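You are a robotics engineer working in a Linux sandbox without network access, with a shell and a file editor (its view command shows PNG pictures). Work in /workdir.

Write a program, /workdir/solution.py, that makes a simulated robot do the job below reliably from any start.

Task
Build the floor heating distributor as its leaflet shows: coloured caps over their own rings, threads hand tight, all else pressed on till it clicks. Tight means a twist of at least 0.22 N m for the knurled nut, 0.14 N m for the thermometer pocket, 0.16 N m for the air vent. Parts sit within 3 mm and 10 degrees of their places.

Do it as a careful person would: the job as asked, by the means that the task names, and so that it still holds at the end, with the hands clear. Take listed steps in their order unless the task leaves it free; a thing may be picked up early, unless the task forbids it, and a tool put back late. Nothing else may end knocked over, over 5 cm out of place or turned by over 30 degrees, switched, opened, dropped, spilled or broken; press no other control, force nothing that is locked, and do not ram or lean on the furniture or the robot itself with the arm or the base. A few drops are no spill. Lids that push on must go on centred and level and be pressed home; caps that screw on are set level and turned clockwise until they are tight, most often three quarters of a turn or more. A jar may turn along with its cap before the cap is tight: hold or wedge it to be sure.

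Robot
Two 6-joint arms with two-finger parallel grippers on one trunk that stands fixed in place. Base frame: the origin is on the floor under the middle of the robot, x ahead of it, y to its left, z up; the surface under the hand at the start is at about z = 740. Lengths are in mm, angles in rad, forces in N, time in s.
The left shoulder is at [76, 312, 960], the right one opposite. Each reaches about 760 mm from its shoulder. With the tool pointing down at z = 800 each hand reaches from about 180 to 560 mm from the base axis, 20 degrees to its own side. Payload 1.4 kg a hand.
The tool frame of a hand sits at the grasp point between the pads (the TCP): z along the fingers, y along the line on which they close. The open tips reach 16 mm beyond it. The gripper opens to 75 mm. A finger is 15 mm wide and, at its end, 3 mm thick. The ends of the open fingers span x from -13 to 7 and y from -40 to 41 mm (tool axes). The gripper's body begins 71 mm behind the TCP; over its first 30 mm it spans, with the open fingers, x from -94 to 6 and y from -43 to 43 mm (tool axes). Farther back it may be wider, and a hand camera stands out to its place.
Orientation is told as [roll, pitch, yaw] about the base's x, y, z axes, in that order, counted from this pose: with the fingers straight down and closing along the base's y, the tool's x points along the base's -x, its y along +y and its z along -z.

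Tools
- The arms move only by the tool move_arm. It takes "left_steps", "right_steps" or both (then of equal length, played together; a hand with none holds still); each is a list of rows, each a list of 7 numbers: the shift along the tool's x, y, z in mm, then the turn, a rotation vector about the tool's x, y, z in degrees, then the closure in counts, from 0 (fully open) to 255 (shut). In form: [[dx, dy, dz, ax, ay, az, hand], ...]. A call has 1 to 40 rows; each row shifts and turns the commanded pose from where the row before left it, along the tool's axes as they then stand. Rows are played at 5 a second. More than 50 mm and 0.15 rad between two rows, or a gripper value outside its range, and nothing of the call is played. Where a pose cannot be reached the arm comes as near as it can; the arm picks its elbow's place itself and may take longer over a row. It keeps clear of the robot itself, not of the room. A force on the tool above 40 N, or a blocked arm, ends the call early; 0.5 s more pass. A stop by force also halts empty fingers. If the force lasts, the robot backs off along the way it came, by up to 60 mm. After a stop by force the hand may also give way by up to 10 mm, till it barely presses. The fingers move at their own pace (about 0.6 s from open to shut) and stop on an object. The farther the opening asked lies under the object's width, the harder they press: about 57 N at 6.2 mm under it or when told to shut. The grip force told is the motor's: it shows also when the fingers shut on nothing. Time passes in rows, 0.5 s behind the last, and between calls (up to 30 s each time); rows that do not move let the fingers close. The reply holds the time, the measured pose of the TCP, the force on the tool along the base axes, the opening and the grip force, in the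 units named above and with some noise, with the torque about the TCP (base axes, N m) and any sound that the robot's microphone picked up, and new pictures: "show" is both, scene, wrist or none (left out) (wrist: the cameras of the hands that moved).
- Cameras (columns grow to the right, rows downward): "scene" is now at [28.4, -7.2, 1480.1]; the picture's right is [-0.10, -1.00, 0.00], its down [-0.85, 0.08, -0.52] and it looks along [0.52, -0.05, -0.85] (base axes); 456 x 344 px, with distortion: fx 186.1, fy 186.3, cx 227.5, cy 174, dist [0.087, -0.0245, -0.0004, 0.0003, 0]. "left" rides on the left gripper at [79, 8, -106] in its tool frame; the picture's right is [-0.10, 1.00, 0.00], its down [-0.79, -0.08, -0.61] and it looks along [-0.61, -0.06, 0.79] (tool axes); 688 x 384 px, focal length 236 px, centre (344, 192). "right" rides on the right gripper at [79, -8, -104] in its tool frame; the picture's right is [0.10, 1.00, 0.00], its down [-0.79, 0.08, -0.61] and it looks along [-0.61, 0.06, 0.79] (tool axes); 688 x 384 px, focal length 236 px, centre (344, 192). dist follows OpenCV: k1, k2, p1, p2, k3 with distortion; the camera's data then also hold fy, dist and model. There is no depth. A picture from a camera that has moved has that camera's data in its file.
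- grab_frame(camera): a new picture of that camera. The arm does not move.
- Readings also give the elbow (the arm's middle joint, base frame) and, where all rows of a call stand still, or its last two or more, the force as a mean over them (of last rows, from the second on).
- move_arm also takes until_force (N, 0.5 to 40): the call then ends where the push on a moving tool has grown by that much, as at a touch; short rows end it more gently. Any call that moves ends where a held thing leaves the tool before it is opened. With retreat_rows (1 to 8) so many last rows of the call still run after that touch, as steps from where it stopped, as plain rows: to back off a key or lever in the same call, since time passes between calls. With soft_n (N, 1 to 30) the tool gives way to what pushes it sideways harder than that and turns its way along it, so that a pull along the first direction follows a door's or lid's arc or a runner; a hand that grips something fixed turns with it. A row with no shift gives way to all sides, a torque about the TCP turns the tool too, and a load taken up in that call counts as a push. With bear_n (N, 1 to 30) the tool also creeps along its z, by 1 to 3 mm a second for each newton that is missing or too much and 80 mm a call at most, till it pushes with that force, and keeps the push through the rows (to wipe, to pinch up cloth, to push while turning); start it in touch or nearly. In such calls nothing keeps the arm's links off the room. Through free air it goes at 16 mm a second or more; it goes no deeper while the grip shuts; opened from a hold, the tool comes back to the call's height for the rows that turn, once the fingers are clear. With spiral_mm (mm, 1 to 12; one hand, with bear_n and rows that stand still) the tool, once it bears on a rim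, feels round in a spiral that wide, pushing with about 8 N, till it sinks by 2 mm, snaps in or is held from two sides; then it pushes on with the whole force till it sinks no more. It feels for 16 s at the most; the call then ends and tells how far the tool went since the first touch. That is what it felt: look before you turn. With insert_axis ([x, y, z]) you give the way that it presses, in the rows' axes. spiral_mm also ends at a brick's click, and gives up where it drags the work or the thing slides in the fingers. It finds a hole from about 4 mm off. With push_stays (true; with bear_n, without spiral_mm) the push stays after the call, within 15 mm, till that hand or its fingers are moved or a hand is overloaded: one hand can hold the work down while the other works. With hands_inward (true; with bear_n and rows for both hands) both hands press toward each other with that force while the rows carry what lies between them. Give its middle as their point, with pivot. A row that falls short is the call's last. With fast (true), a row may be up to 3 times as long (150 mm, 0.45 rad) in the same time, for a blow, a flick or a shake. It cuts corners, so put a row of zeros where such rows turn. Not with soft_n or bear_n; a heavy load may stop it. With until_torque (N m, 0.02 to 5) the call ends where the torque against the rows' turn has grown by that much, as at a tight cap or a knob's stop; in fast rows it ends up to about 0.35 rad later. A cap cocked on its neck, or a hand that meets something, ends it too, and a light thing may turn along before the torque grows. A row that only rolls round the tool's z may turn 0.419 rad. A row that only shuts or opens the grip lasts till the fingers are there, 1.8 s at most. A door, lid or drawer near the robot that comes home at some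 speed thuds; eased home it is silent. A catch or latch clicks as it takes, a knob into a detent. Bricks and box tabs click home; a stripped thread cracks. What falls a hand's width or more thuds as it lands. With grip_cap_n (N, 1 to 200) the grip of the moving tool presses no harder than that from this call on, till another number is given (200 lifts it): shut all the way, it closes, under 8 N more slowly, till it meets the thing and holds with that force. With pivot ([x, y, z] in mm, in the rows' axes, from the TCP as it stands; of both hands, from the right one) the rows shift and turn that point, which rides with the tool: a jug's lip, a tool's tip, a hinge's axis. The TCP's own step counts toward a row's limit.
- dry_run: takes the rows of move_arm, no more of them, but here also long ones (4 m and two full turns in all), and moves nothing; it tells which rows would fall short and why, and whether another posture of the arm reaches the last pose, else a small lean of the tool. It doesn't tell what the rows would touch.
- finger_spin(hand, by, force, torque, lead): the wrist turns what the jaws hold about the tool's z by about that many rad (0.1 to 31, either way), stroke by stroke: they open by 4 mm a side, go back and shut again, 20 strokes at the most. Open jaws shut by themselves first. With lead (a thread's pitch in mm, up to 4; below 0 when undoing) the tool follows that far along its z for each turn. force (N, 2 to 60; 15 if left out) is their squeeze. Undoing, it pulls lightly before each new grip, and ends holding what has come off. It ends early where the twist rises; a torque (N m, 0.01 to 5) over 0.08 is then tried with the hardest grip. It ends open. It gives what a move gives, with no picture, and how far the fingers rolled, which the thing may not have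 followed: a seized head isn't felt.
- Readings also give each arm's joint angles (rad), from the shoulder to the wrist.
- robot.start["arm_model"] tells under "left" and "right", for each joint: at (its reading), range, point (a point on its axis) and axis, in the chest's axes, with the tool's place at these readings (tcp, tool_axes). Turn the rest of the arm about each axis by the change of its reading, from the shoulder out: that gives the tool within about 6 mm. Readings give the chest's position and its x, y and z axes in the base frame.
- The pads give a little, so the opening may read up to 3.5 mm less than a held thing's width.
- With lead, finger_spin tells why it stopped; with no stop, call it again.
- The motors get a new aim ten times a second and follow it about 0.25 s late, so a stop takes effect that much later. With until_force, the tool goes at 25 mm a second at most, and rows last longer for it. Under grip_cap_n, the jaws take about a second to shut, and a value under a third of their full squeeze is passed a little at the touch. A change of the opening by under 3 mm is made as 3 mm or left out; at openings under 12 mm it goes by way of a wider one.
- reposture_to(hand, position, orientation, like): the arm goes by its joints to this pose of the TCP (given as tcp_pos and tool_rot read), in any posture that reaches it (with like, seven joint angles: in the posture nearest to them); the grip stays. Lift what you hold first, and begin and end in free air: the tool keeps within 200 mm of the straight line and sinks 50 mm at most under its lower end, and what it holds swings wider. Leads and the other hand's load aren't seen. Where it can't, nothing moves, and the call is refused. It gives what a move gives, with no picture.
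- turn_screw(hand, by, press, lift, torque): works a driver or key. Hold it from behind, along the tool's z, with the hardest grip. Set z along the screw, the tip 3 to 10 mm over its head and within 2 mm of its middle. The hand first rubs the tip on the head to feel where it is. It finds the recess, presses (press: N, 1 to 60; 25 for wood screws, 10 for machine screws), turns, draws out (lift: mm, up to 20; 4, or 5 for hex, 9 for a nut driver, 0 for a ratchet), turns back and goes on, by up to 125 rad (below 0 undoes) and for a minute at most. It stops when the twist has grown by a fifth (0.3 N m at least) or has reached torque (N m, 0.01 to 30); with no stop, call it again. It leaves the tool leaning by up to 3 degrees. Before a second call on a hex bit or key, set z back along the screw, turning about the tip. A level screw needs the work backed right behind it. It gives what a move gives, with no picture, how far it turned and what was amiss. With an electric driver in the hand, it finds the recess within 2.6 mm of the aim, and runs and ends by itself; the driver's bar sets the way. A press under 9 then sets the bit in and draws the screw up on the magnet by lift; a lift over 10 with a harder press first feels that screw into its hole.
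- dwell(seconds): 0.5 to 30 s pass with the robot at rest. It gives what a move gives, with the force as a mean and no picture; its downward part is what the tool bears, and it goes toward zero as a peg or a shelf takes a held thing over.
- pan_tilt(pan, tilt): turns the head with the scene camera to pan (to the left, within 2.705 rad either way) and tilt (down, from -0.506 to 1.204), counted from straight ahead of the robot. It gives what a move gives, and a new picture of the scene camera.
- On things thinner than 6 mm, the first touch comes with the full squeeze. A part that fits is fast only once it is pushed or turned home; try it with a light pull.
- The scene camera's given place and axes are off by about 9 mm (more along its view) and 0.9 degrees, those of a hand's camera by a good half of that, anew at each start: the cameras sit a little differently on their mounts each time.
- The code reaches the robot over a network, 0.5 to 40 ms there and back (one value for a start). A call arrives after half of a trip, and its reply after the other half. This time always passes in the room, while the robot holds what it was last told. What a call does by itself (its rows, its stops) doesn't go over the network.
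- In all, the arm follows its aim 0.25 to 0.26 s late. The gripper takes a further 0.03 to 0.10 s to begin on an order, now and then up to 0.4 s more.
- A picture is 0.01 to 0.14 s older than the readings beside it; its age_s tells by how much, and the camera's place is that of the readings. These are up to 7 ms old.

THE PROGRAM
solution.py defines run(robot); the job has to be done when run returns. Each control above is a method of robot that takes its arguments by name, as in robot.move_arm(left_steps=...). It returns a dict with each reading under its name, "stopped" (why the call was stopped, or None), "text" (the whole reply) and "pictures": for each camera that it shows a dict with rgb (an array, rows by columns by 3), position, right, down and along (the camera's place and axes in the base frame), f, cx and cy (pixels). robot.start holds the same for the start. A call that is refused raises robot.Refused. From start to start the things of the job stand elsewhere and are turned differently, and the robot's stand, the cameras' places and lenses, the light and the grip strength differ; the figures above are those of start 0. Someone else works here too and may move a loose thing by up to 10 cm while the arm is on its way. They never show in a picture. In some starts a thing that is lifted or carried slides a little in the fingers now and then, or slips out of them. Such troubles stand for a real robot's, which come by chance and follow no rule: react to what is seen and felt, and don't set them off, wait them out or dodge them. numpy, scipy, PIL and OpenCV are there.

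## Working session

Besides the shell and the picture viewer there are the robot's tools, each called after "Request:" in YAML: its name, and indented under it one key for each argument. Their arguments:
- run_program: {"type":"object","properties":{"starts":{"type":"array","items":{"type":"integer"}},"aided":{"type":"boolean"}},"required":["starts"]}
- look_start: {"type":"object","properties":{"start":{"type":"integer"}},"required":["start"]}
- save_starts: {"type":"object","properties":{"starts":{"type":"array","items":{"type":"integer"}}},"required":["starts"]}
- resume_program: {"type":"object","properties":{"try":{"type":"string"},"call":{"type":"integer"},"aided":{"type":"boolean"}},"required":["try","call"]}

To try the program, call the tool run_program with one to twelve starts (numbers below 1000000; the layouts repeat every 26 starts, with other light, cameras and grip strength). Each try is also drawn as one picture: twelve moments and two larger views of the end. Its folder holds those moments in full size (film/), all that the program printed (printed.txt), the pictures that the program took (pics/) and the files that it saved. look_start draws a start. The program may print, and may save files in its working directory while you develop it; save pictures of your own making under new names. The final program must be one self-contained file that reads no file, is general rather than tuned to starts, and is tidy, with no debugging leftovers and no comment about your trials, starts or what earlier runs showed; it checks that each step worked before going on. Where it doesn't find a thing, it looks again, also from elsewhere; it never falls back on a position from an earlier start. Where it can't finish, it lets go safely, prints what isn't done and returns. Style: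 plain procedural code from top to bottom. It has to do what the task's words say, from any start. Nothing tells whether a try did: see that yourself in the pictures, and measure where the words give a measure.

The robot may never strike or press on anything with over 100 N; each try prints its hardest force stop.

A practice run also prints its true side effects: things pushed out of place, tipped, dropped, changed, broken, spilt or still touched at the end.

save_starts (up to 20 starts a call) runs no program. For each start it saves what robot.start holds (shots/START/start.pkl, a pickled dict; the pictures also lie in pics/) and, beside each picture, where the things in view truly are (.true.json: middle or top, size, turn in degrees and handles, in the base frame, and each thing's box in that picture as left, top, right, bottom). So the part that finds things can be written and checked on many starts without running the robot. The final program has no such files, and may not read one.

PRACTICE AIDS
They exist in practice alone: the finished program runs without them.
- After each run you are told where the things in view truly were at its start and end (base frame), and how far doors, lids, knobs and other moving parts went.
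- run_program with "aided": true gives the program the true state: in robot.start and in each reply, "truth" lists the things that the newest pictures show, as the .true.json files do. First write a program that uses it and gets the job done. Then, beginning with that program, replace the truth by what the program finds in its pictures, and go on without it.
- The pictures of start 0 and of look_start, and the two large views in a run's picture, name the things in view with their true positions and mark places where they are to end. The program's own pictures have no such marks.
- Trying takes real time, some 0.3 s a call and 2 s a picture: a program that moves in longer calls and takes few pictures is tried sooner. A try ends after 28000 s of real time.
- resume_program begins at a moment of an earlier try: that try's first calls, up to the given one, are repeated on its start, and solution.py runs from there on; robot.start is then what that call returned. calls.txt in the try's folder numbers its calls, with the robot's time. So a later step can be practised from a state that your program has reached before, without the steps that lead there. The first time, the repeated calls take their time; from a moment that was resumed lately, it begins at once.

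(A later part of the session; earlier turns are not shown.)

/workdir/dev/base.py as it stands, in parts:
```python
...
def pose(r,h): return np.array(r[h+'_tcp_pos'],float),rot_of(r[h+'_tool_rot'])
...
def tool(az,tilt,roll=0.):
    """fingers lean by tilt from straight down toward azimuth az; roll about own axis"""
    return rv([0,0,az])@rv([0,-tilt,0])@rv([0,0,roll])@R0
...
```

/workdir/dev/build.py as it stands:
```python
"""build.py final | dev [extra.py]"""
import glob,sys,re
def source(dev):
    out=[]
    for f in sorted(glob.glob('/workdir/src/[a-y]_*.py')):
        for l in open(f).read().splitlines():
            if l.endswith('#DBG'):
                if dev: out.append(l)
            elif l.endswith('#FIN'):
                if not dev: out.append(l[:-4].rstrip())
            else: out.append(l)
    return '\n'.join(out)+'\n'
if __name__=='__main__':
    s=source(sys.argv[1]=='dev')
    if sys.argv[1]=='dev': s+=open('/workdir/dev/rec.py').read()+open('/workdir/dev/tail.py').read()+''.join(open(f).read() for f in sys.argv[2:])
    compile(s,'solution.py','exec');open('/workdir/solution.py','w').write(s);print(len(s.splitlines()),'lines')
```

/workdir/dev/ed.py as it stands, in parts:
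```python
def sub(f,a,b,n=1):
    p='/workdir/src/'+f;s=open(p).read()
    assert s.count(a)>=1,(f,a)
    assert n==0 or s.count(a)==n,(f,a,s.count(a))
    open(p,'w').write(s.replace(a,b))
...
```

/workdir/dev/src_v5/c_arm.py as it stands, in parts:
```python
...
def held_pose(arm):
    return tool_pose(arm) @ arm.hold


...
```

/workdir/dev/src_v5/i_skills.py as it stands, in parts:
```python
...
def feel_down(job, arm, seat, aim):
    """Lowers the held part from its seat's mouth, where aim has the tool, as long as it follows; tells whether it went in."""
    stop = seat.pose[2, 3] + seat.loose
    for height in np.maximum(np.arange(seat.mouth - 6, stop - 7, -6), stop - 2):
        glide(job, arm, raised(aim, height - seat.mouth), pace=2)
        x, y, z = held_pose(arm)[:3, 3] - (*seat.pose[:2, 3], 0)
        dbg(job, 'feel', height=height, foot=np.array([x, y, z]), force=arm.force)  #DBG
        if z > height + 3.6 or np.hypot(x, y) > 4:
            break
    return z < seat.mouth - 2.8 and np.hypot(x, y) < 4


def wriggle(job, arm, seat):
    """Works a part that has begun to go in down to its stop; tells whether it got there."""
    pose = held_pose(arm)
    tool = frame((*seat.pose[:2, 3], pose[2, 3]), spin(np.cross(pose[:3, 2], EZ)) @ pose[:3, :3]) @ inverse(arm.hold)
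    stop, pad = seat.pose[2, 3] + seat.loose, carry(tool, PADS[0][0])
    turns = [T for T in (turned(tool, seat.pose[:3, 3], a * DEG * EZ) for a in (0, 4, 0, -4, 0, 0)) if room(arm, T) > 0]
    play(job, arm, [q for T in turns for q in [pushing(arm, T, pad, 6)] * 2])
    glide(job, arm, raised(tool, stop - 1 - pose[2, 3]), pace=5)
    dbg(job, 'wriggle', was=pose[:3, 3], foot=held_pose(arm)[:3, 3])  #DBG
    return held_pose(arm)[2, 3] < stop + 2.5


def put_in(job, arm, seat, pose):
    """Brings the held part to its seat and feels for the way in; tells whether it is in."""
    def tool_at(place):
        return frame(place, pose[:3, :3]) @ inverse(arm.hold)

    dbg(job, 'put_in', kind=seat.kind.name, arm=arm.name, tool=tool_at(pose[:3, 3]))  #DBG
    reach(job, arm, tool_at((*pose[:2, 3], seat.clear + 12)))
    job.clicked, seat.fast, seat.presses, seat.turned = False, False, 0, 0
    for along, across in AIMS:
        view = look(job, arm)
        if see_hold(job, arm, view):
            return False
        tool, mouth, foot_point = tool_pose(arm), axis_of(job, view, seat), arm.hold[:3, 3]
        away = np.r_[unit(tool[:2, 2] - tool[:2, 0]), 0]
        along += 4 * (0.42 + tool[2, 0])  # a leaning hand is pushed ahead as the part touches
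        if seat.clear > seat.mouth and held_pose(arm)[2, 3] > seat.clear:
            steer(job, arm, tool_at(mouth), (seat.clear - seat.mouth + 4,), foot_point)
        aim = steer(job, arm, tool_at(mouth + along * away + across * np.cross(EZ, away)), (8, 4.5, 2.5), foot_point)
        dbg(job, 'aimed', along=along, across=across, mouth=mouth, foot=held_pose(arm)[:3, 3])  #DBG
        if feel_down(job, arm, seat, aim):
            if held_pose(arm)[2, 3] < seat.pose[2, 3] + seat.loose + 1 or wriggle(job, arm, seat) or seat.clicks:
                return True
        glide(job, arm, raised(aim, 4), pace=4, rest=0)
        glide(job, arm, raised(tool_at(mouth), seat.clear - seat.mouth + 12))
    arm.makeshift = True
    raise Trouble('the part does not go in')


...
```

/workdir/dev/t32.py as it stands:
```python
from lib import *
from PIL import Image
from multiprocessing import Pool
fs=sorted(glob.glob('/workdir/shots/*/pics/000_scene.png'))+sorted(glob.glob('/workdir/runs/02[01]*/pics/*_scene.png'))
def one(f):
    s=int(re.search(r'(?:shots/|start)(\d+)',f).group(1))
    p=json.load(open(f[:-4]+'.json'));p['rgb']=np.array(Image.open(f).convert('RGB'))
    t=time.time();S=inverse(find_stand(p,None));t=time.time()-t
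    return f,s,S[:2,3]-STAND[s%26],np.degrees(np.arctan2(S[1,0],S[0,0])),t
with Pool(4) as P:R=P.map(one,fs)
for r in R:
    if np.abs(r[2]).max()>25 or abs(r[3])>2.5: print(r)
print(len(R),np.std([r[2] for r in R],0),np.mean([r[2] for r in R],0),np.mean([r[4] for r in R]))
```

```bash
cd /workdir/dev; cat > e42.py <<'E'
from ed import *
sub('i_skills.py',"along += 4 * (0.42 + tool[2, 0])","along += 2.5 * (0.25 + tool[2, 0])")
sub('i_skills.py','''    """Works a part that has begun to go in down to its stop; tells whether it got there."""''',
'''    """Works a part that has begun to go in down to its stop; tells whether it got there, or a push fit well on its way."""''')
sub('i_skills.py','''    return held_pose(arm)[2, 3] < stop + 2.5
''','''    x, y, z = held_pose(arm)[:3, 3] - (*seat.pose[:2, 3], 0)
    return z < (seat.mouth - 5 if seat.clicks else stop + 2.5) and np.hypot(x, y) < 6
''')
sub('i_skills.py'," or wriggle(job, arm, seat) or seat.clicks:"," or wriggle(job, arm, seat):")
E
python3 e42.py; cat ../runs/02[01]*/out.txt | grep -o "heard.*" | sort | uniq -c; cat ../src/e_find.py ../src/f_plan.py
```

```text
    154 heard: snap
      2 heard: thud


# --------------------------------------------------------------------------------- finding the parts

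# Hue and its tolerance in degrees, and the least saturation, from logarithms of the colours' ratios.
TINTS = {'red': (8, 18, 0.3), 'orange': (48, 15, 0.34), 'brass': (73, 14, 0.27), 'yellow': (82, 11, 0.5),
         'green': (135, 24, 0.22), 'blue': (235, 25, 0.22)}
BOARD_TINT = np.float32([-0.1, 0, -0.03])
SURE, LIKELY = 0.72, 0.42  # how well a part has to match the pictures


def log_colours(rgb):
    return np.log(cv2.GaussianBlur(rgb.astype(np.float32), (0, 0), 0.6) + 8)


def grey_of(view, earlier):
    """The colour that a grey as bright as the board has in this view."""
    points = np.mgrid[-150:150:20, -410:470:20, 1:2].reshape(3, -1).T.astype(float)
    points = points[in_sight(view, carry(inverse(view.camera), points))]
    points = points[~hidden(FIXTURE, points, view.camera[:3, 3])]
    colours = log_colours(view.rgb)
    if len(points) < 50:
        return earlier - earlier[1] + np.median(colours[~view.masked][:, 1])
    return np.median(sample(colours, project(view, carry(inverse(view.camera), points)))[0], 0) - BOARD_TINT


def tints(view, stuffs):
    """How much each pixel looks like each stuff."""
    def ramp(x, width):
        return np.clip(0.5 + x / width, 0, 1)

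    r, g, b = cv2.split(log_colours(view.rgb) - view.grey)
    saturation, hue = cv2.cartToPolar(r - g, g - b, angleInDegrees=True)
    maps = {stuff: ramp(spread - abs((hue - own + 180) % 360 - 180), 8) * ramp(saturation - least, 0.12)
            for stuff, (own, spread, least) in TINTS.items() if stuff in stuffs}
    if 'orange' in stuffs:  # in the shade it is more saturated than wood, in glare it turns yellow
        glaring = (view.rgb[..., 0] > 249) * ramp(30 - abs(hue - 66), 8) * ramp(saturation - 0.36, 0.12)
        maps['orange'] = np.maximum(maps['orange'] * ramp(saturation + 0.4 * r - 0.3, 0.12), glaring)
    maps['steel'] = ramp(0.075 - saturation, 0.06) * ramp(g + 1.1, 0.4)
    maps['black'] = ramp(-g - 0.65, 0.6) * ramp(0.2 - saturation, 0.1)
    return maps


def patch(view, point, radius, stuff, coarsest=0.0):
    """The piece of a view around a point, with pixels at least so many mm wide there."""
    ahead = carry(inverse(view.camera), point)
    per_mm = view.focal[0] / max(ahead[2], 60)
    half = radius * per_mm * length(ahead) / max(ahead[2], 60) + 8
    size = np.array(view.masked.shape[::-1])
    (u0, v0), (u1, v1) = (np.clip(project(view, ahead) + sign * half, 16 * (sign > 0), size - 16 * (sign < 0)).astype(int)
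                          for sign in (-1, 1))
    full = np.array([u1 - u0, v1 - v0])
    size = np.ceil(full / max(1, coarsest * per_mm)).astype(int)
    rgb, masked = (cv2.resize(image[v0:v1, u0:u1], size, interpolation=cv2.INTER_AREA)
                   for image in (view.rgb, view.masked * np.uint8(255)))
    piece = Record(rgb=rgb, masked=masked > 0, focal=view.focal * size / full, dist=None, slopes=slopes_of(rgb),
                   centre=(view.centre - (u0, v0) + 0.5) * size / full - 0.5, camera=view.camera, grey=view.grey)
    piece.tint, piece.others, piece.light = tints(piece, [stuff])[stuff], [], log_colours(rgb).max(2)
    return piece


def best_views(views, point, count=3):
    """The views that show the point best: from near, with little in the way."""
    around = point + 12 * np.array([EX, -EX, EY, -EY, EZ])
    ranked = []
    for view in views:
        shown = in_sight(view, carry(inverse(view.camera), around)) & ~hidden(FIXTURE, around, view.camera[:3, 3])
        if shown.sum() >= 3:
            ranked.append((length(view.camera[:3, 3] - point) * (6 - shown.sum()) ** 0.7, len(ranked), view))
    return [view for *_, view in sorted(ranked)[:count]]


def patches_at(job, views, point, radius, stuff, but=None):
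    """Pieces of the views around a point, each with the things that may hide what lies there."""
    things = [(FIXTURE, frame(-1.5 * EZ))] + [(part.kind.shape, part.pose) for part in job.parts
                                       if part.pose is not None and part is not but and length(part.pose[:3, 3] - point) < 200]
    pieces = [patch(view, point, radius, stuff) for view in views]
    for piece in pieces:
        piece.others = [(shape, inverse(piece.camera) @ pose) for shape, pose in things]
    return pieces


def bores_shown(piece, kind, T):
    """How well the bores that face the camera show as dark holes: from -1 to 1, and 0 if none faces it."""
    for stuff, low, high in kind.shape.pieces:
        low, high = carry(T, low), carry(T, high)
        centre = high.mean(0)
        if stuff == 'bore' and angle(high[0] - low[0], -centre) < 72 * DEG and in_sight(piece, centre[None])[0]:
            if not any(hidden(other, carry(inverse(at), [centre]), inverse(at)[:3, 3], -0.3)[0] for other, at in piece.others):
                hole, rim = (np.median(sample(piece.light, project(piece, high + step * unit(high - centre))))
                             for step in (-2.2, 2.2))
                return np.clip(5 * (rim - hole - (0.55 if kind.stuff == 'black' else 0.2)), -1, 1)
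    return 0


def part_outline(piece, T, kind, spacing):
    """The part's outline, whose rim is what lies against the background; black stuff shows no other edges."""
    o = outline(piece, T, kind.shape, piece.others, spacing)
    beyond = 2000 * np.c_[(o.uv + o.normal - piece.centre) / piece.focal, np.ones(len(o.uv))]
    rim = o.rim & ~hidden(kind.shape, carry(inverse(T), beyond), inverse(T)[:3, 3], 0)
    k = rim | (o.stuff != 'black')
    return Record(points=o.points[k], uv=o.uv[k], normal=o.normal[k], rim=rim[k], own=(rim & (o.stuff == kind.stuff))[k], shown=o.shown)


def match(pieces, kind, pose):
    """How well the part in this pose explains the edges and colours."""
    marks, weights, bores, shown = [], [], [], 0
    for piece in pieces:
        T = inverse(piece.camera) @ pose
        o = part_outline(piece, T, kind, 1.5)
        if o.own.sum() >= 12:
            offset, strength = crossings(piece, o.uv, o.normal, 2.5)
            edges = np.average((strength * np.exp(-0.5 * (offset / 1.1) ** 2)).max(1), weights=0.3 + o.rim)
            inside, outside = (sample(piece.tint, o.uv[o.own] + step * o.normal[o.own]).mean() for step in (-2, 2.5))
            marks.append(edges + 0.4 * (inside - outside))
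            weights.append(o.own.sum())
            bores.append(bores_shown(piece, kind, T))
            shown += o.shown
    if not marks:
        return 0.0
    return (np.average(marks, weights=weights) + 0.14 * sum(bores) / max(np.count_nonzero(bores), 1)) * min(1, shown / 0.45)


def refine(pieces, kind, pose, spread, axes=np.eye(3)):
    """The pose drawn onto the edges; spread tells how far it may shift along these axes and turn about them."""
    at = frame(middle(kind, pose), axes)
    edges = partial(part_outline, kind=kind, spacing=1.8)
    sights = [(piece, inverse(piece.camera) @ at, inverse(at) @ pose, edges) for piece in pieces]
    return at @ nudge(settle(sights, spread, (2.5, 1.5, 1, 0.8))[0]) @ inverse(at) @ pose


def fit_part(pieces, kind, pose):
    """The match and pose of a part near this pose: as it rests there, or leaning if that is clearly better."""
    flat = refine(pieces, kind, pose, (5, 5, 0.3, 0.01, 0.01, 0.2))
    leant = refine(pieces, kind, flat, (3, 3, 2, 0.15, 0.15, 0.15))
    marks, lean = [match(pieces, kind, T) for T in (flat, leant)], angle(flat[:3, 2], leant[:3, 2])
    gaps = [(corners[:, 2] - ground(corners)).min() for corners in (carry(T, kind.corners) for T in (flat, leant))]
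    gain = marks[1] - marks[0] - 0.03 - 0.1 * lean - 0.04 * max(gaps[1] - max(gaps[0], 0) - 1.5, 0)
    return (marks[0] + gain, leant) if gain > 0 and lean > 5 * DEG else (marks[0], flat)


def rest_poses(kind, place):
    """The poses in which a part of this kind may lie about the place."""
    poses = []
    for tilt in kind.rests:
        period = 360 if 0 < tilt < 180 else {'pocket': 60, 'handle': 180}.get(kind.name, 1)
        poses += [resting(kind, place, yaw * DEG, tilt * DEG) for yaw in range(0, period, 15)]
    if kind.height < 25:
        for yaw in np.arange(4) * np.pi / 2:
            away = 22 * np.array([np.cos(yaw), np.sin(yaw)])
            if ground(place[:2] - away) > ground(place[:2] + away):
                poses += [resting(kind, place, yaw, tilt * DEG) for tilt in (24, 204)]
    if kind.name in HOLDERS:
        poses += [frame((*hole, 2.5)) for name in HOLDERS for hole in holes(name) if length(hole - place[:2]) < 25]
    return poses


def turned_over(pose, other):
    return angle(pose[:3, 2], other[:3, 2]) > 0.7


def identify(job, views, kinds, place, but=None, doubt=0):
    """For each of the kinds, the best match and pose of such a part near the place.

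    The part named as but hides nothing, and a pose that is turned over from its own loses doubt of its match."""
    views = best_views(views, place)
    if not views:
        return []
    radius = max(kind.reach for kind in kinds) + 22
    shifts = np.mgrid[-14:15:2, -14:15:2, 0:1].reshape(3, -1).T
    coarse = [patch(view, place, radius, kinds[0].stuff, 1.2) for view in views]
    for piece in coarse:
        piece.edges = edge_maps(piece)
        ahead = carry(inverse(piece.camera), place + np.vstack([np.zeros(3), shifts]))
        piece.shifts = project(piece, ahead[1:]) - project(piece, ahead[0])
    fine, found = patches_at(job, views, place, radius, kinds[0].stuff, but), []
    for kind in kinds:
        tried = []
        for pose in rest_poses(kind, place):
            score = np.zeros(len(shifts))
            for piece in coarse:
                o = part_outline(piece, inverse(piece.camera) @ pose, kind, 3)
                if o.own.sum() >= 5:
                    uv = o.uv + piece.shifts[:, None]
                    u, v = np.clip(uv.round().astype(int), 0, np.array(piece.masked.shape[::-1]) - 1).T
                    inside, outside = (sample(piece.tint, uv[:, o.own] + step * o.normal[o.own]).mean(1)
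                                       for step in (-2, 2.5))
                    score += 2 * piece.edges[directions(o.normal)[:, None], v, u].mean(0) + 0.5 * (inside - outside)
            tried.append((score.max() / len(coarse), shifted(pose, shifts[score.argmax()])))
        tried.sort(key=lambda item: -item[0])
        picks = []
        for score, pose in tried:
            if len(picks) < 3 and score > max(0.12, 0.7 * tried[0][0]) and all(
                    angle(pose[:3, 2], other[:3, 2]) > 0.3 or kind.name == 'handle' for other in picks):
                picks.append(pose)
        fits = [(mark - (doubt and doubt * turned_over(pose, but.pose)), pose, kind)
                for mark, pose in (fit_part(fine, kind, pose) for pose in picks)
                if not hidden(FIXTURE, carry(pose, [0.8 * kind.height * EZ]), 2000 * EZ)[0]]
        found += sorted(fits, key=lambda fit: fit[0] + 0.05 * (kind.height < 24 and fit[1][2, 2] > 0.8))[-1:]
    return found


def coloured_spots(job, views, stuffs):
    """For each stuff, the places on the bench over which the views agree that there is some of it, the surest first."""
    x, y = np.mgrid[BENCH[0]:BENCH[1]:4, BENCH[2]:BENCH[3]:4]
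    points = np.stack([x, y, x * 0], -1)
    floor = np.where((abs(x) < 20) & (abs(y) < 185), BAR_TOP, ground(points))
    layers = np.vstack([points + (floor + height)[..., None] * EZ for height in (12, 40)[:1 + ('steel' in stuffs)]])
    votes, voters = {stuff: 0 for stuff in stuffs}, 0
    known = distributor() + [piece for piece in board() if piece[0] == 'bore']
    known += [piece for part in job.parts if part.pose is not None for piece in moved(part.kind.shape.pieces, part.pose)]
    for view in views:
        to_camera = inverse(view.camera)
        free = (~view.masked & ~cover(view, known, to_camera, 2)).astype(np.float32)
        ahead = carry(to_camera, layers).astype(np.float32)
        uv, maps = project(view, ahead), tints(view, stuffs)
        weight = np.clip(sample(free, uv), 0, 1) * (ahead[..., 2] > 40) * (300 / (length(ahead) + 100)) ** 2
        weight *= 0.15 if view.grey[1] > np.log(235) else 1  # glare
        voters = voters + weight
        for stuff in stuffs:
            votes[stuff] = votes[stuff] + weight * sample(maps[stuff], uv)
    spots = {}
    for stuff in stuffs:
        share = cv2.GaussianBlur(votes[stuff] / (voters + 0.08), (0, 0), {'black': 1, 'orange': 2.8}.get(stuff, 1.5))
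        share = (share * ((layers[..., 0] < 20) | (abs(layers[..., 1]) > 230)))[:len(layers if stuff == 'steel' else x)]
        peaks = np.argwhere((share == cv2.dilate(share, np.ones((9, 9), np.uint8))) & (share > 0.15))
        spots[stuff] = [layers[i, j] + 5 * EZ for i, j in sorted(peaks, key=lambda ij: -share[tuple(ij)])[:20]]
    return spots


def overlapping(kind, pose, other):
    """Whether a part in this pose would lie where the other one is."""
    axes = [carry(T, np.outer(np.linspace(0.15, 0.85, 5) * k.height, EZ)) for k, T in ((kind, pose), (other.kind, other.pose))]
    return length(axes[0][:, None] - axes[1]).min() < 12


def take_found(job, found, least):
    """Gives the best of the found poses to parts whose places are not known."""
    for mark, pose, kind in sorted(found, key=lambda item: -item[0]):
        part = next((part for part in missing(job) if part.kind is kind), None)
        if part and mark > least and not any(other.pose is not None and overlapping(kind, pose, other) for other in job.parts):
            part.pose = pose
            part.mark = mark  #DBG


def missing(job):
    return [part for part in job.parts if part.pose is None and part.arm is None]


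def find_parts(job, views, least=LIKELY):
    """Looks in the views for all parts whose places are not known: by their colours, a nut also by its dark hole."""
    for cues in ({stuff: stuff for stuff in (*TINTS, 'steel')}, {'steel': 'black'}, {'black': 'black'}):
        cues = {stuff: cue for stuff, cue in cues.items() if any(part.kind.stuff == stuff for part in missing(job))}
        spots, found = coloured_spots(job, views, list(cues.values())) if cues else {}, []
        for stuff, cue in cues.items():
            for place in spots[cue]:
                kinds = {part.kind.name: part.kind for part in missing(job) if part.kind.stuff == stuff}
                if kinds and not any(part.pose is not None and length((middle(part.kind, part.pose) - place)[:2])
                                     < 0.7 * part.kind.reach for part in job.parts):
                    doubt = 0.06 * sum(length((place - spot)[:2]) < 25 for spot in job.empty_spots)
                    found += [(mark - doubt, *rest) for mark, *rest in identify(job, views, list(kinds.values()), place)]
                    take_found(job, found, SURE)
        take_found(job, found, least)
        job.found = getattr(job, 'found', []) + found  #DBG


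# ------------------------------------------------------------------------- where the hand has room
< truncated lines 270-283 >
...+= [(x, side * thick / 2, z, side / 4, side / 4)] if thick > 7 else []
    profile = [(x, -69) for x in np.linspace(-96, 9, 8)] + [(-96, -54), *product((-96, 9), (-86, -103))]
    points += [(x, y, z, 0, 0) for x, z in profile for y in np.linspace(-52, 52, 9)]
    points += [(x, y, z, 0, 0) for x, z in ((-85, -135), (-85, -175), (30, -104), (50, -102)) for y in (-24, -8, 8, 24)]
    camera = frame((79.3, 0, -106.3), -37.7 * DEG * EY)
    return np.array(points + [(*carry(camera, (x, y, z)), 0, 0) for x in (-15, 0, 15) for z in (-18, 7)
                              for y in (-24, -8, 8, 24)], np.float32)


HAND = hand_points()


def height_map(job, but=()):
    """How high things stand on the table: grown by a little, and by a good margin."""
    pieces = FIXTURE.pieces + block('leaflet', 160, 300, -900, 900, 0, 400) + block('cloth', -420, 160, 630, 900, 0, 115)
    for part in job.parts:
        if part.pose is not None and not any(part is other for other in but):
            pieces = pieces + moved(part.kind.shape.pieces, part.pose)
    heights = np.full(MAP_SIZE, TABLE, np.float32)
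    for corners in sorted((np.vstack(piece[1:]) for piece in pieces), key=lambda corners: corners[:, 2].max()):
        cells = ((corners[:, 1::-1] - MAP_CORNER[::-1]) / CELL * 8).round().astype(np.int32)
        cv2.fillConvexPoly(heights, cv2.convexHull(cells), float(corners[:, 2].max()), shift=3)
    return np.stack([cv2.dilate(heights, cv2.getStructuringElement(cv2.MORPH_ELLIPSE, (size, size))) for size in (3, 9)])


def headroom(heights, tools, width, opening, points=HAND):
    """For each pose of the tool, how far the hand stays above each of the two height maps."""
    jaw = tools[:, :3, 1:2]
    axes = np.concatenate([tools[:, :3, :3], jaw * np.reshape(width, (-1, 1, 1)), jaw * np.reshape(opening, (-1, 1, 1))], 2)
    places = (axes.reshape(-1, 5).astype(np.float32) @ points.T).reshape(len(tools), 3, len(points))
    places += tools[:, :3, 3:].astype(np.float32)
    i, j = (np.clip((places[:, k] - np.float32(MAP_CORNER[k] - CELL / 2)) / CELL, 0, MAP_SIZE[k] - 1).astype(np.int32)
            for k in (0, 1))
    cells = i * MAP_SIZE[1] + j
    return [(places[:, 2] - layer.take(cells)).min(1) for layer in heights]


def leeway(arm, tools):
    """For each pose of the tool, how far the arm stays from its joints' ends and, at 200 mm a rad, from the trunk."""
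    tools = inverse(foot(arm)) @ tools
    q, bend = joints_for(arm.side, tools)
    read = q - arm.errors[:6]
    left = np.minimum(np.minimum(q, read) - JOINT_LOW, JOINT_HIGH - np.maximum(q, read)).min(1) - 0.04
    left = np.minimum(left, (bend - max(arm.errors[2], 0) - 0.32) / 2)
    skin = np.array([(*WRIST, 1), (79, 8 * arm.side, -106, 1), (-44, 0, -100, 1), (0, 0, 0, 1)])
    heading, pitch = -arm.side * q[:, 0], q[:, 1:4].sum(1)
    x, y, z = (tools[:, :3] @ skin.T).transpose(1, 2, 0)
    last = (np.sin(pitch) * np.cos(heading), np.sin(pitch) * np.sin(heading), np.cos(pitch))
    x, y, z = (np.vstack([c, c[0] - 74 * along]) for c, along in zip((x, y, z), last))
    box = np.hypot(np.maximum(x - 187, 0), np.maximum(z - 866, 0))
    post = np.hypot(np.maximum(np.hypot(x - 60, y - 300 * arm.side) - 83, 0), np.maximum(z - 958, 0))
    apart = np.minimum(box, post) - np.array([[20], [16], [62], [30], [45]]) - 12
    return np.minimum(left, apart.min(0) / 200)


def awkwardness(arm, heights, tools, width, opening, lift):
    """A cost for coming down to each pose of the tool from so much higher; infinite where that can't be done."""
    width, opening = np.broadcast_to(width, len(tools)), np.broadcast_to(opening, len(tools))
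    left = leeway(arm, tools)
    ok = np.flatnonzero(left > 0)
    left[ok] = np.minimum(left[ok], leeway(arm, frame(lift * EZ) @ tools[ok]))
    ok, cost = np.flatnonzero(left > 0), np.full(len(tools), np.inf)
    for batch in np.split(ok, np.arange(1500, len(ok), 1500)):
        near, wide = headroom(heights, tools[batch], width[batch], opening[batch])
        cost[batch] = np.where(near > 1.5, 0.12 * np.maximum(5 - near, 0) + 0.35 * (wide < 1), np.inf)
    return cost + 1.5 * np.maximum(0.2 - left, 0) + 1.2 * abs(tools[:, 2, 1]) + 0.15 * (1 + tools[:, 2, 2])


# ------------------------------------------------------------------------ how parts can be held

# Where the jaws may take a part: a point, the axis of the part along which they close, width, opening and a cost.
ROUND_GRIPS = {
    'insert': [(38, EY, 13.2, 32, 0), (12, EY, 14.6, 34, 0.2), (30, EZ, 60, 73, 0.5)],
    'nut': [(11.5, EY, 34, 47, 0), (7, EY, 34, 47, 0.05)],
    **{colour: [(12.5, EY, 36, 49, 0), (9, EY, 36, 49, 0.05)] for colour in COLOURS},
    'pocket': [(35, EY, 24, 38, 0), (38.5, EY, 24, 38, 0.1), (15, EY, 11.2, 36, 0.3), (21, EZ, 42, 55, 0.3)],
    'dial': [(37.5, EY, 41.4, 54, 0), (18, EY, 5.4, 52, 0.3)],
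    'vent': [(37, EY, 31.6, 45, 0), (33, EZ, 66, 75, 0.6)],
    'tip': [(10.5, EY, 16.6, 30, 0), (8, EY, 16.6, 30, 0.02), (5.5, EY, 16.6, 30, 0.1)]}
GRIPS = {name: [(height * EZ, *rest) for height, *rest in grips] for name, grips in ROUND_GRIPS.items()}
GRIPS['handle'] = [(14 * EZ, EY, 59.4, 73, 0), (9 * EZ, EX, 17.6, 31, 0.1), ((0, 22, 13.9), EZ, 20.2, 36, 0.3),
                   ((0, 26, 13.9), EZ, 20.2, 36, 0.4)]
PADS = (((-1, 0, 9), 0), ((-1, 0, 12), 0.15))  # points of the pads in the tool's axes, with a cost
# In tight places: shifts of the hand along the tool's x and z, and by how much less the jaws open.
SQUEEZES = [(x, z, less) for x in (-4.5, 0, 3) for z in (0, -2.5) for less in (0, 5)]
PITCHES = sorted({*range(0, 360, 6), *range(51, 360, 90)})
# The tilts in which a part may be set down, with a cost for those in which it may roll or topple.
PLACINGS = {'insert': {0: 0.1, 81: 0.4}, 'pocket': {75: 0.05, 90: 0, 180: 0.1}, 'dial': {60: 0.2, 90: 0.4, 180: 0},
            'vent': {90: 0.2}, 'handle': {0: 0, 90: 0}, **{name: {0: 0, 90: 0.7, 180: 0} for name in ('nut', 'tip', *COLOURS)}}
TIPPING = 0.02  # the cost of each degree by which a part tips into its rest


def inside(shape, points, margin):
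    return any(((points @ planes[:, :3].T - planes[:, 3]).max(1) < margin).any() for planes in shape.planes)


def holds_of(kind):
    """All ways to hold the kind of part: the tool's pose in the part's axes, width, opening and cost."""
    if kind.holds is None:
        rows, inner = [], HAND[HAND[:, 3] ** 2 == 0.25]
        for n, ((point, jaw, width, opening, cost), (pad, extra)) in enumerate(product(GRIPS[kind.name], PADS)):
            for sign, pitch in product((1, -1) if jaw[2] else (1,), [0] if jaw[2] and kind.name != 'handle' else PITCHES):
                tool = frame(point, sign * np.cross(EY, jaw) * np.pi / 2) @ leaning((0, 0, 0), 0, pitch * DEG) @ frame(-np.array(pad))
                if not inside(kind.shape, carry(tool, inner[:, :3] + inner[:, 3:4] * (width + 5) * EY), 1.2):
                    rows.append((tool, width, opening, cost + extra, n))
        kind.holds = Record(**dict(zip(('tool', 'width', 'opening', 'cost', 'grip'), map(np.array, zip(*rows)))))
    return kind.holds


def spins_of(kind, step):
    """The turns about its own axis that leave a part as it is."""
    return np.array([frame(turn=a * DEG * EZ) for a in range(0, 360, 180 if kind.name == 'handle' else step)])


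def pairings(poses, spins, tools, slant):
    """Those poses of a part, spins and holds that bring the fingers down on it with the jaws about level."""
    spun = poses[:, None] @ spins
    down, jaw = (spun[:, :, 2, :3] @ tools[:, :3, k].T for k in (2, 1))
    i, j, k = np.nonzero((down < -0.42) & (abs(jaw) < slant))
    return i, k, spun[i, j] @ tools[k]


def seatings(arm, heights, seat, tools, width, opening):
    """The ways to bring a part that is held in one of these ways to its seat: hold, tool's pose and cost."""
    _, k, poses = pairings(raised(seat.pose, seat.loose * (seat.twist > 0))[None], spins_of(seat.kind, 5), tools, 0.2)
    k, poses = k[poses[:, 2, 0] < 0], poses[poses[:, 2, 0] < 0]
    lift = seat.clear + 5 - seat.pose[2, 3] - seat.loose
    cost = awkwardness(arm, heights, poses, np.take(width, k), np.take(opening, k), lift)
    cost += 5 * np.maximum(0.08 - leeway(arm, frame(lift * EZ) @ poses), 0)  # an outstretched arm aims badly
    away = unit(seat.pose[:2, 3] - shoulder_of(arm)[:2])
    return k, poses, cost + 0.6 * abs(poses[:, :2, 1] @ away) + 0.8 * seat.clicks * (1 + poses[:, 2, 2])


def free_spots(kind, heights):
    """Places on the board and the table where the part has room to lie."""
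    flat = ((heights[0] <= 0) & (heights[1] == cv2.erode(heights[0], np.ones((5, 5))))).astype(np.uint8)
    x, y = (np.indices(MAP_SIZE).T * CELL + MAP_CORNER).T
    space = cv2.distanceTransform(flat, cv2.DIST_L2, 3) * CELL * ((x > BENCH[0] + 65) & (x < -60) & (abs(y) < 520))
    spots = []
    while space.max() > 0.8 * kind.reach and len(spots) < 70:
        at = np.unravel_index(np.minimum(space, 90).argmax(), MAP_SIZE)
        spots.append((x[at], y[at], heights[0][at], space[at]))
        cv2.circle(space, at[::-1], int(52 / CELL), 0, -1)
    return np.array(spots).reshape(-1, 4)


def rests_of(kind):
    """The poses in which the part may be set down on a floor at the origin, and their costs."""
    rests = [(resting(kind, (100, 0), yaw * DEG, tilt * DEG), cost) for tilt, cost in PLACINGS[kind.name].items()
             for yaw in range(0, 360 if tilt % 180 else 180 if kind.name == 'handle' else 1, 15)]
    return np.array([shifted(pose, -100 * EX) for pose, _ in rests]), np.array([cost for _, cost in rests])


def slants_of(kind):
    """By how many degrees the part may be off its rest when it is let go."""
    return (0, -6, 6, -12, 12) if kind.height <= 24 else (0,)


def new_plan(job, part, seat, but=()):
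    """What it costs to get the part to its seat, from each way in which each arm can hold it."""
    plan = Record(part=part, seat=seat, heights=height_map(job, (part, *but)), spots=None)
    holds = holds_of(part.kind)
    plan.held = np.full((2, len(holds.cost)), np.inf)
    for arm, costs in zip(job.arms, plan.held):
        k, _, cost = seatings(arm, plan.heights, seat, holds.tool, holds.width, holds.opening)
        np.minimum.at(costs, k, cost)
    return plan


def add_detours(job, plan):
    """Extends the plan by setting the part down and taking it anew, as often as that helps."""
    kind, holds = plan.part.kind, holds_of(plan.part.kind)
    plan.spots, (plan.rests, extra) = free_spots(kind, plan.heights), rests_of(kind)
    i, k, tools = pairings(plan.rests, spins_of(kind, 15), holds.tool, 0.2)
    clear = headroom(np.zeros((1, *MAP_SIZE), np.float32), tools, holds.width[k], holds.opening[k], HAND[::3])[0] > -5
    i, k, tools, links = i[clear], k[clear], tools[clear], [np.zeros((3, 0))]
    for n, spot in enumerate(plan.spots):
        for a, arm in enumerate(job.arms):
            if length(spot[:2] - shoulder_of(arm)[:2]) < 620:
                cost = awkwardness(arm, plan.heights, frame(spot[:3]) @ tools, holds.width[k], holds.opening[k], 40)
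                links.append(np.array([n * len(extra) + i, a * len(holds.cost) + k, cost])[:, cost < np.inf])
    rest, hold, cost = np.hstack(links)
    rest, hold = rest.astype(int), hold.astype(int)
    setting = (1 + extra + 0.008 * np.maximum(70 - plan.spots[:, 3:], 0)).ravel()
    slant = 16.2 * np.array([unlike(holds.tool, tool) for tool in holds.tool])
    tipping = np.where((holds.grip[:, None] == holds.grip) & (slant < max(slants_of(kind)) + 1), TIPPING * slant, np.inf)
    for _ in range(6):
        lying, placing = np.full(len(setting), np.inf), np.full(plan.held.size, np.inf)
        np.minimum.at(lying, rest, setting[rest] + cost + (holds.cost + plan.held).ravel()[hold])
        np.minimum.at(placing, hold, cost + lying[rest])
        plan.held = np.minimum(plan.held, (placing.reshape(2, 1, -1) + tipping).min(2))
    plan.lying = lying.reshape(-1, len(extra))


def unlike(poses, pose):
    """How differently the poses are turned than this one, in units of about 16 degrees."""
    return length((poses - pose)[:, :3, :3].reshape(-1, 9)) / 0.4


def choose_grasp(job, plan, near=None):
    """The best way to take the part from where it lies; one close to the grasp named as near is preferred."""
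    holds, best = holds_of(plan.part.kind), Record(cost=np.inf, awkward=np.inf)
    _, k, tools = pairings(plan.part.pose[None], spins_of(plan.part.kind, 5), holds.tool, 0.55)
    for (x, z, less), (arm, held) in product([(0, 0, 0), *SQUEEZES], zip(job.arms, plan.held)):
        makeshift = bool(x or z or less)
        if makeshift and (plan.spots is None or best.awkward < 0.9 and not best.makeshift):
            break
        ok = held[k] < np.inf
        j, poses = k[ok], tools[ok] @ frame((x, 0, z))
        awkward = awkwardness(arm, plan.heights, poses, holds.width[j], holds.opening[j] - less, 40)
        cost = awkward + holds.cost[j] + held[j] + 0.5 * makeshift + 0.03 * (abs(x) + less - 2 * z)
        cost += 0.15 * abs(poses[:, :2, 1] @ unit(plan.part.pose[:2, 3] - shoulder_of(arm)[:2]))
        for failed in plan.part.failed:
            cost += 0.7 * np.exp(-unlike(poses, failed))
        if near:
            cost += 0.3 * np.minimum(unlike(poses, near.tool) + (arm is not near.arm), 1)
        if len(cost) and cost.min() < best.cost:
            n = cost.argmin()
            best = Record(cost=cost[n], awkward=awkward[n], makeshift=makeshift, arm=arm, tool=poses[n],
                          width=holds.width[j[n]], opening=holds.opening[j[n]] - less)
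    return best


def choose_seating(arm, plan):
    """The cost and the part's pose at the seat, for the part as the arm now holds it."""
    _, tools, cost = seatings(arm, plan.heights, plan.seat, inverse(arm.hold)[None], [arm.span], [arm.opening])
    return (cost.min(), tools[cost.argmin()] @ arm.hold) if len(cost) else (np.inf, None)


def choose_place(arm, plan):
    """Where to set down the part as the arm now holds it: the cost, the tool's pose and the pose in which it then rests."""
    kind, best, here = plan.part.kind, (np.inf, None, None), tool_pose(arm)
    for slant in slants_of(kind):
        hold = turned(arm.hold, PADS[0][0], slant * DEG * EY)
        i, _, tools = pairings(plan.rests, spins_of(kind, 5), inverse(hold)[None], 0.5)
        rests = tools @ hold
        tools[:, 2, 3] -= ((tools @ arm.hold)[:, 2] @ np.c_[kind.corners, np.ones(len(kind.corners))].T).min(1)
        for spot, lying in zip(plan.spots, np.minimum(plan.lying, 50)):
            cost = lying[i] + TIPPING * abs(slant) + length(spot[:2] - here[:2, 3]) / 3000
            ok = np.flatnonzero(cost < best[0])
            cost = cost[ok] + awkwardness(arm, plan.heights, frame(spot[:3]) @ tools[ok], arm.span, arm.opening, 40)
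            if len(ok) and cost.min() < best[0]:
                n = ok[cost.argmin()]
                best = cost.min(), shifted(tools[n], spot[:3]), shifted(rests[n], spot[:3])
    return best
```

```bash
cd /workdir/dev; python3 build.py dev; cd /workdir/dev; (OMP_NUM_THREADS=1 timeout 500 python3 fake.py 23 >/dev/null 2>&1; tail -3 /tmp/fake23/out.txt | cut -c1-200) & (OMP_NUM_THREADS=1 python3 t32.py | tail -8); wait
```

```text
2100 lines
('/workdir/shots/203/pics/000_scene.png', 203, array([30.,  0.]), np.float64(0.0), 2.7751035690307617)
('/workdir/shots/240/pics/000_scene.png', 240, array([ 5., 25.]), np.float64(1.0), 2.6456143856048584)
('/workdir/runs/020_start30/pics/000_scene.png', 30, array([  -5., -125.]), np.float64(-1.0), 2.135080099105835)
('/workdir/runs/020_start49/pics/000_scene.png', 49, array([   0., -115.]), np.float64(-1.0), 2.798370838165283)
('/workdir/runs/021_start37/pics/003_scene.png', 37, array([-30.,   0.]), np.float64(1.0), 2.8705830574035645)
('/workdir/runs/021_start37/pics/031_scene.png', 37, array([-30.,   0.]), np.float64(1.0), 2.4451377391815186)
('/workdir/runs/021_start49/pics/000_scene.png', 49, array([   0., -115.]), np.float64(-1.0), 2.305983066558838)
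135 [12.64 21.38] [-4.37 -2.63] 2.4367137202510127
tail: cannot open '/tmp/fake23/out.txt' for reading: No such file or directory
```

```bash
cd /workdir/dev; OMP_NUM_THREADS=1 timeout 500 python3 fake.py 23 2>&1 | tail -8; cat fake.py | head -50
```

```text
                                   ~~~~^^^^^^^^^^^^^^^^^^^^^^^^^^^^^
  File "/workdir/dev/fake.py", line 29, in __init__
    j,off=setup(n);s.rng=np.random.default_rng(n+100*seed);s.arms=j.arms;s.parts=j.parts;s.layout=n;s.t=0;s.off=np.r_[off,749];s.seats=leaflet();s.slip,s.shove=slip,shove;s.heard=[];s.cpu=time.process_time();s.n=0
          ~~~~~^^^
  File "/workdir/dev/t26.py", line 4, in setup
    V,close,truth,off,arms=pickle.load(open(f'/workdir/dev/sv/{s}.pkl','rb'));job=Record(arms=[Record(**a) for a in arms],parts=parts())
                                       ~~~~^^^^^^^^^^^^^^^^^^^^^^^^^^^^^^^^^
FileNotFoundError: [Errno 2] No such file or directory: '/workdir/dev/sv/23.pkl'
"""a rough stand-in for the robot, to catch mistakes of logic"""
from lib import *
from t26 import setup
import lib
def col(g,a,b): return np.array([g*np.exp(a),g,g*np.exp(-b)])
COL={'board':col(140,-.1,.03),'table':col(160,.17,.25),'wood':col(150,.2,.28),'brass':col(135,.22,.75),'steel':col(175,0,0),'red':col(45,1.4,.2),'orange':col(95,.8,.85),'yellow':col(170,.18,1.4),'green':col(130,-.75,.75),'blue':col(75,-.7,-.95),'black':col(45,0,0),'bore':col(3,0,0)}
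TAB=solid(block('table',-450,330,-900,900,-40,TABLE))
def render(things,cam,size,f,rng):
    w,h=size;depth=np.full((h,w),1e9,np.float32);im=np.full((h,w,3),90,np.float32)
    u,v=np.meshgrid((np.arange(w)+.5-w/2)/f,(np.arange(h)+.5-h/2)/f);u=u.astype(np.float32);v=v.astype(np.float32);light=cam[:3,:3].T@unit([-.4,.3,1])
    for shape,pose in things:
        T=inverse(cam)@pose
        for (stuff,lo,hi),pl in zip(shape.pieces,shape.planes):
            c=carry(T,np.vstack([lo,hi]))
            if c[:,2].max()<5: continue
            if c[:,2].min()<5: x0,y0,x1,y1=0,0,w,h
            else:
                uv=c[:,:2]/c[:,2:]*f+(w/2,h/2);x0,y0=np.clip(uv.min(0)-1,0,(w,h)).astype(int);x1,y1=np.clip(uv.max(0)+2,0,(w,h)).astype(int)
            if x1<=x0 or y1<=y0: continue
            n=(pl[:,:3]@T[:3,:3].T).astype(np.float32);d=(pl[:,3]+n@T[:3,3]).astype(np.float32);U,V=u[y0:y1,x0:x1],v[y0:y1,x0:x1]
            near=np.zeros(U.shape,np.float32);far=np.full(U.shape,1e9,np.float32);sh=np.zeros(U.shape,np.float32)
            for nk,dk in zip(n,d):
                rate=nk[0]*U+nk[1]*V+nk[2]+1e-9;t=dk/rate;m=(rate<0)&(t>near);near[m]=t[m];sh[m]=.68+.32*float(nk@light);far=np.where(rate>0,np.minimum(far,t),far)
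            m=(near<far)&(near>5)&(near<depth[y0:y1,x0:x1]);depth[y0:y1,x0:x1][m]=near[m];im[y0:y1,x0:x1][m]=sh[m][:,None]*COL[stuff]
    return np.clip(cv2.GaussianBlur(im,(0,0),.7)+rng.normal(0,1,(h,w,1)),0,255).astype(np.uint8)
class Fake:
    class Refused(Exception): pass
    def __init__(s,n,slip=0,shove=0,seed=0):
        j,off=setup(n);s.rng=np.random.default_rng(n+100*seed);s.arms=j.arms;s.parts=j.parts;s.layout=n;s.t=0;s.off=np.r_[off,749];s.seats=leaflet();s.slip,s.shove=slip,shove;s.heard=[];s.cpu=time.process_time();s.n=0
        for p in s.parts: p.turn=0;p.fast=False;p.need=s.rng.uniform(8,26);p.shoved=False;p.peak=0
        for a in s.arms: a.q=posture(a,250,450,990,0,0);a.cmd=chain(a.side,a.q)[0];a.free=a.q;a.qt=a.q;a.width=75.;a.part=None;a.F=np.zeros(3);a.tz=0;a.g=0
        s.start=s.reply(None);cam=frame(np.array([28,-7,1480])-s.off,np.array([[0,-1,0],[-.853,0,-.522],[.522,0,-.853]]).T)
        s.start['pictures']={'scene':dict(rgb=render(s.things(),cam,(456,344),186,s.rng),position=cam[:3,3]+s.off+s.rng.normal(0,4,3),right=cam[:3,0],down=cam[:3,1],along=cam[:3,2],f=186,cx=228,cy=172)}
    def pan_tilt(s,pan,tilt): return s.start
    def things(s): return [(TAB,np.eye(4)),(FIXTURE,np.eye(4))]+[(p.kind.shape,p.pose) for p in s.parts]
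    def reply(s,stop,extra=''):
        s.t+=time.process_time()-s.cpu;r=dict(stopped=stop,text='\n'.join([extra]+['heard: '+h for h in s.heard]),time_s=round(s.t,1),pictures={});s.heard=[]
        for a in s.arms:
            T=chain(a.side,a.q)[0];R=T[:3,:3]@DOWN
            r.update({a.name+'_tcp_pos':T[:3,3].round(1),a.name+'_tool_rot':np.round([np.arctan2(R[2,1],R[2,2]),-np.arcsin(R[2,0]),np.arctan2(R[1,0],R[0,0])],3),a.name+'_gripper_width':a.width-1.2*(a.part is not None),a.name+'_contact_force':a.F+s.rng.normal(0,1.5,3),a.name+'_ft_torque':np.array([0,0,a.tz+s.rng.normal(.04,.03)])})
        s.cpu=time.process_time();return r
    def grab_frame(s,camera):
        s.t+=time.process_time()-s.cpu+.1;a=s.arms[camera=='right'];T=true_pose(a,a.qt)
        rgb=render(s.things()+[(solid(gripper(a.width)),T)],T@camera_mount(a),(688,384),236,s.rng);s.cpu=time.process_time();s.last_pic=rgb
        return dict(text='',pictures={camera:dict(rgb=rgb,f=236,cx=344,cy=192)},truth=[dict(name={'vent':'air vent','tip':'vent cap'}.get(p.kind.name,p.kind.name),centre=middle(p.kind,p.pose)+s.off,tilt=round(angle(p.pose[:3,2],EZ)/DEG),yaw=0) for p in s.parts])
    def lay(s,p,spread=0):
        tilt=angle(p.pose[:3,2],EZ)/DEG;t=min(p.kind.rests,key=lambda r:abs(r-tilt)) if not spread else s.rng.choice(p.kind.rests);c=middle(p.kind,p.pose)
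        if spread:
            from_=free_spots(p.kind,height_map(s,(p,)));c=from_[length(from_[:,:2]-c[:2]-s.rng.normal(0,spread,2)).argmin()]
        ax=p.pose[:3,2] if 0<t<180 else p.pose[:3,0]*(1 if t==0 else -1);Q=resting(p.kind,c,np.arctan2(ax[1],ax[0]),t*DEG)
```

```bash
cd /workdir/dev; ls sv | tr '\n' ' '; OMP_NUM_THREADS=1 timeout 500 python3 fake.py 5 2>&1 | tail -8; tail -3 /tmp/fake5/out.txt | cut -c1-200
```

```text
0.pkl 1.pkl 10.pkl 11.pkl 12.pkl 13.pkl 14.pkl 15.pkl 16.pkl 17.pkl 18.pkl 19.pkl 2.pkl 20.pkl 21.pkl 22.pkl 24.pkl 3.pkl 4.pkl 5.pkl 6.pkl 7.pkl 8.pkl 9.pkl found0.pkl found1.pkl found10.pkl found11.pkl found12.pkl found13.pkl found14.pkl found15.pkl found16.pkl found17.pkl found18.pkl found19.pkl found2.pkl found20.pkl found21.pkl found22.pkl found24.pkl found3.pkl found4.pkl found5.pkl found6.pkl found7.pkl found8.pkl found9.pkl The distributor is built.
END 1952.9 real 79 cpu 79
[('insert', 0), ('insert', 0), ('insert', 0), ('insert', 0), ('nut', np.float64(0.37)), ('nut', np.float64(0.37)), ('nut', np.float64(0.39)), ('nut', np.float64(0.39)), ('red', True), ('yellow', True)
```

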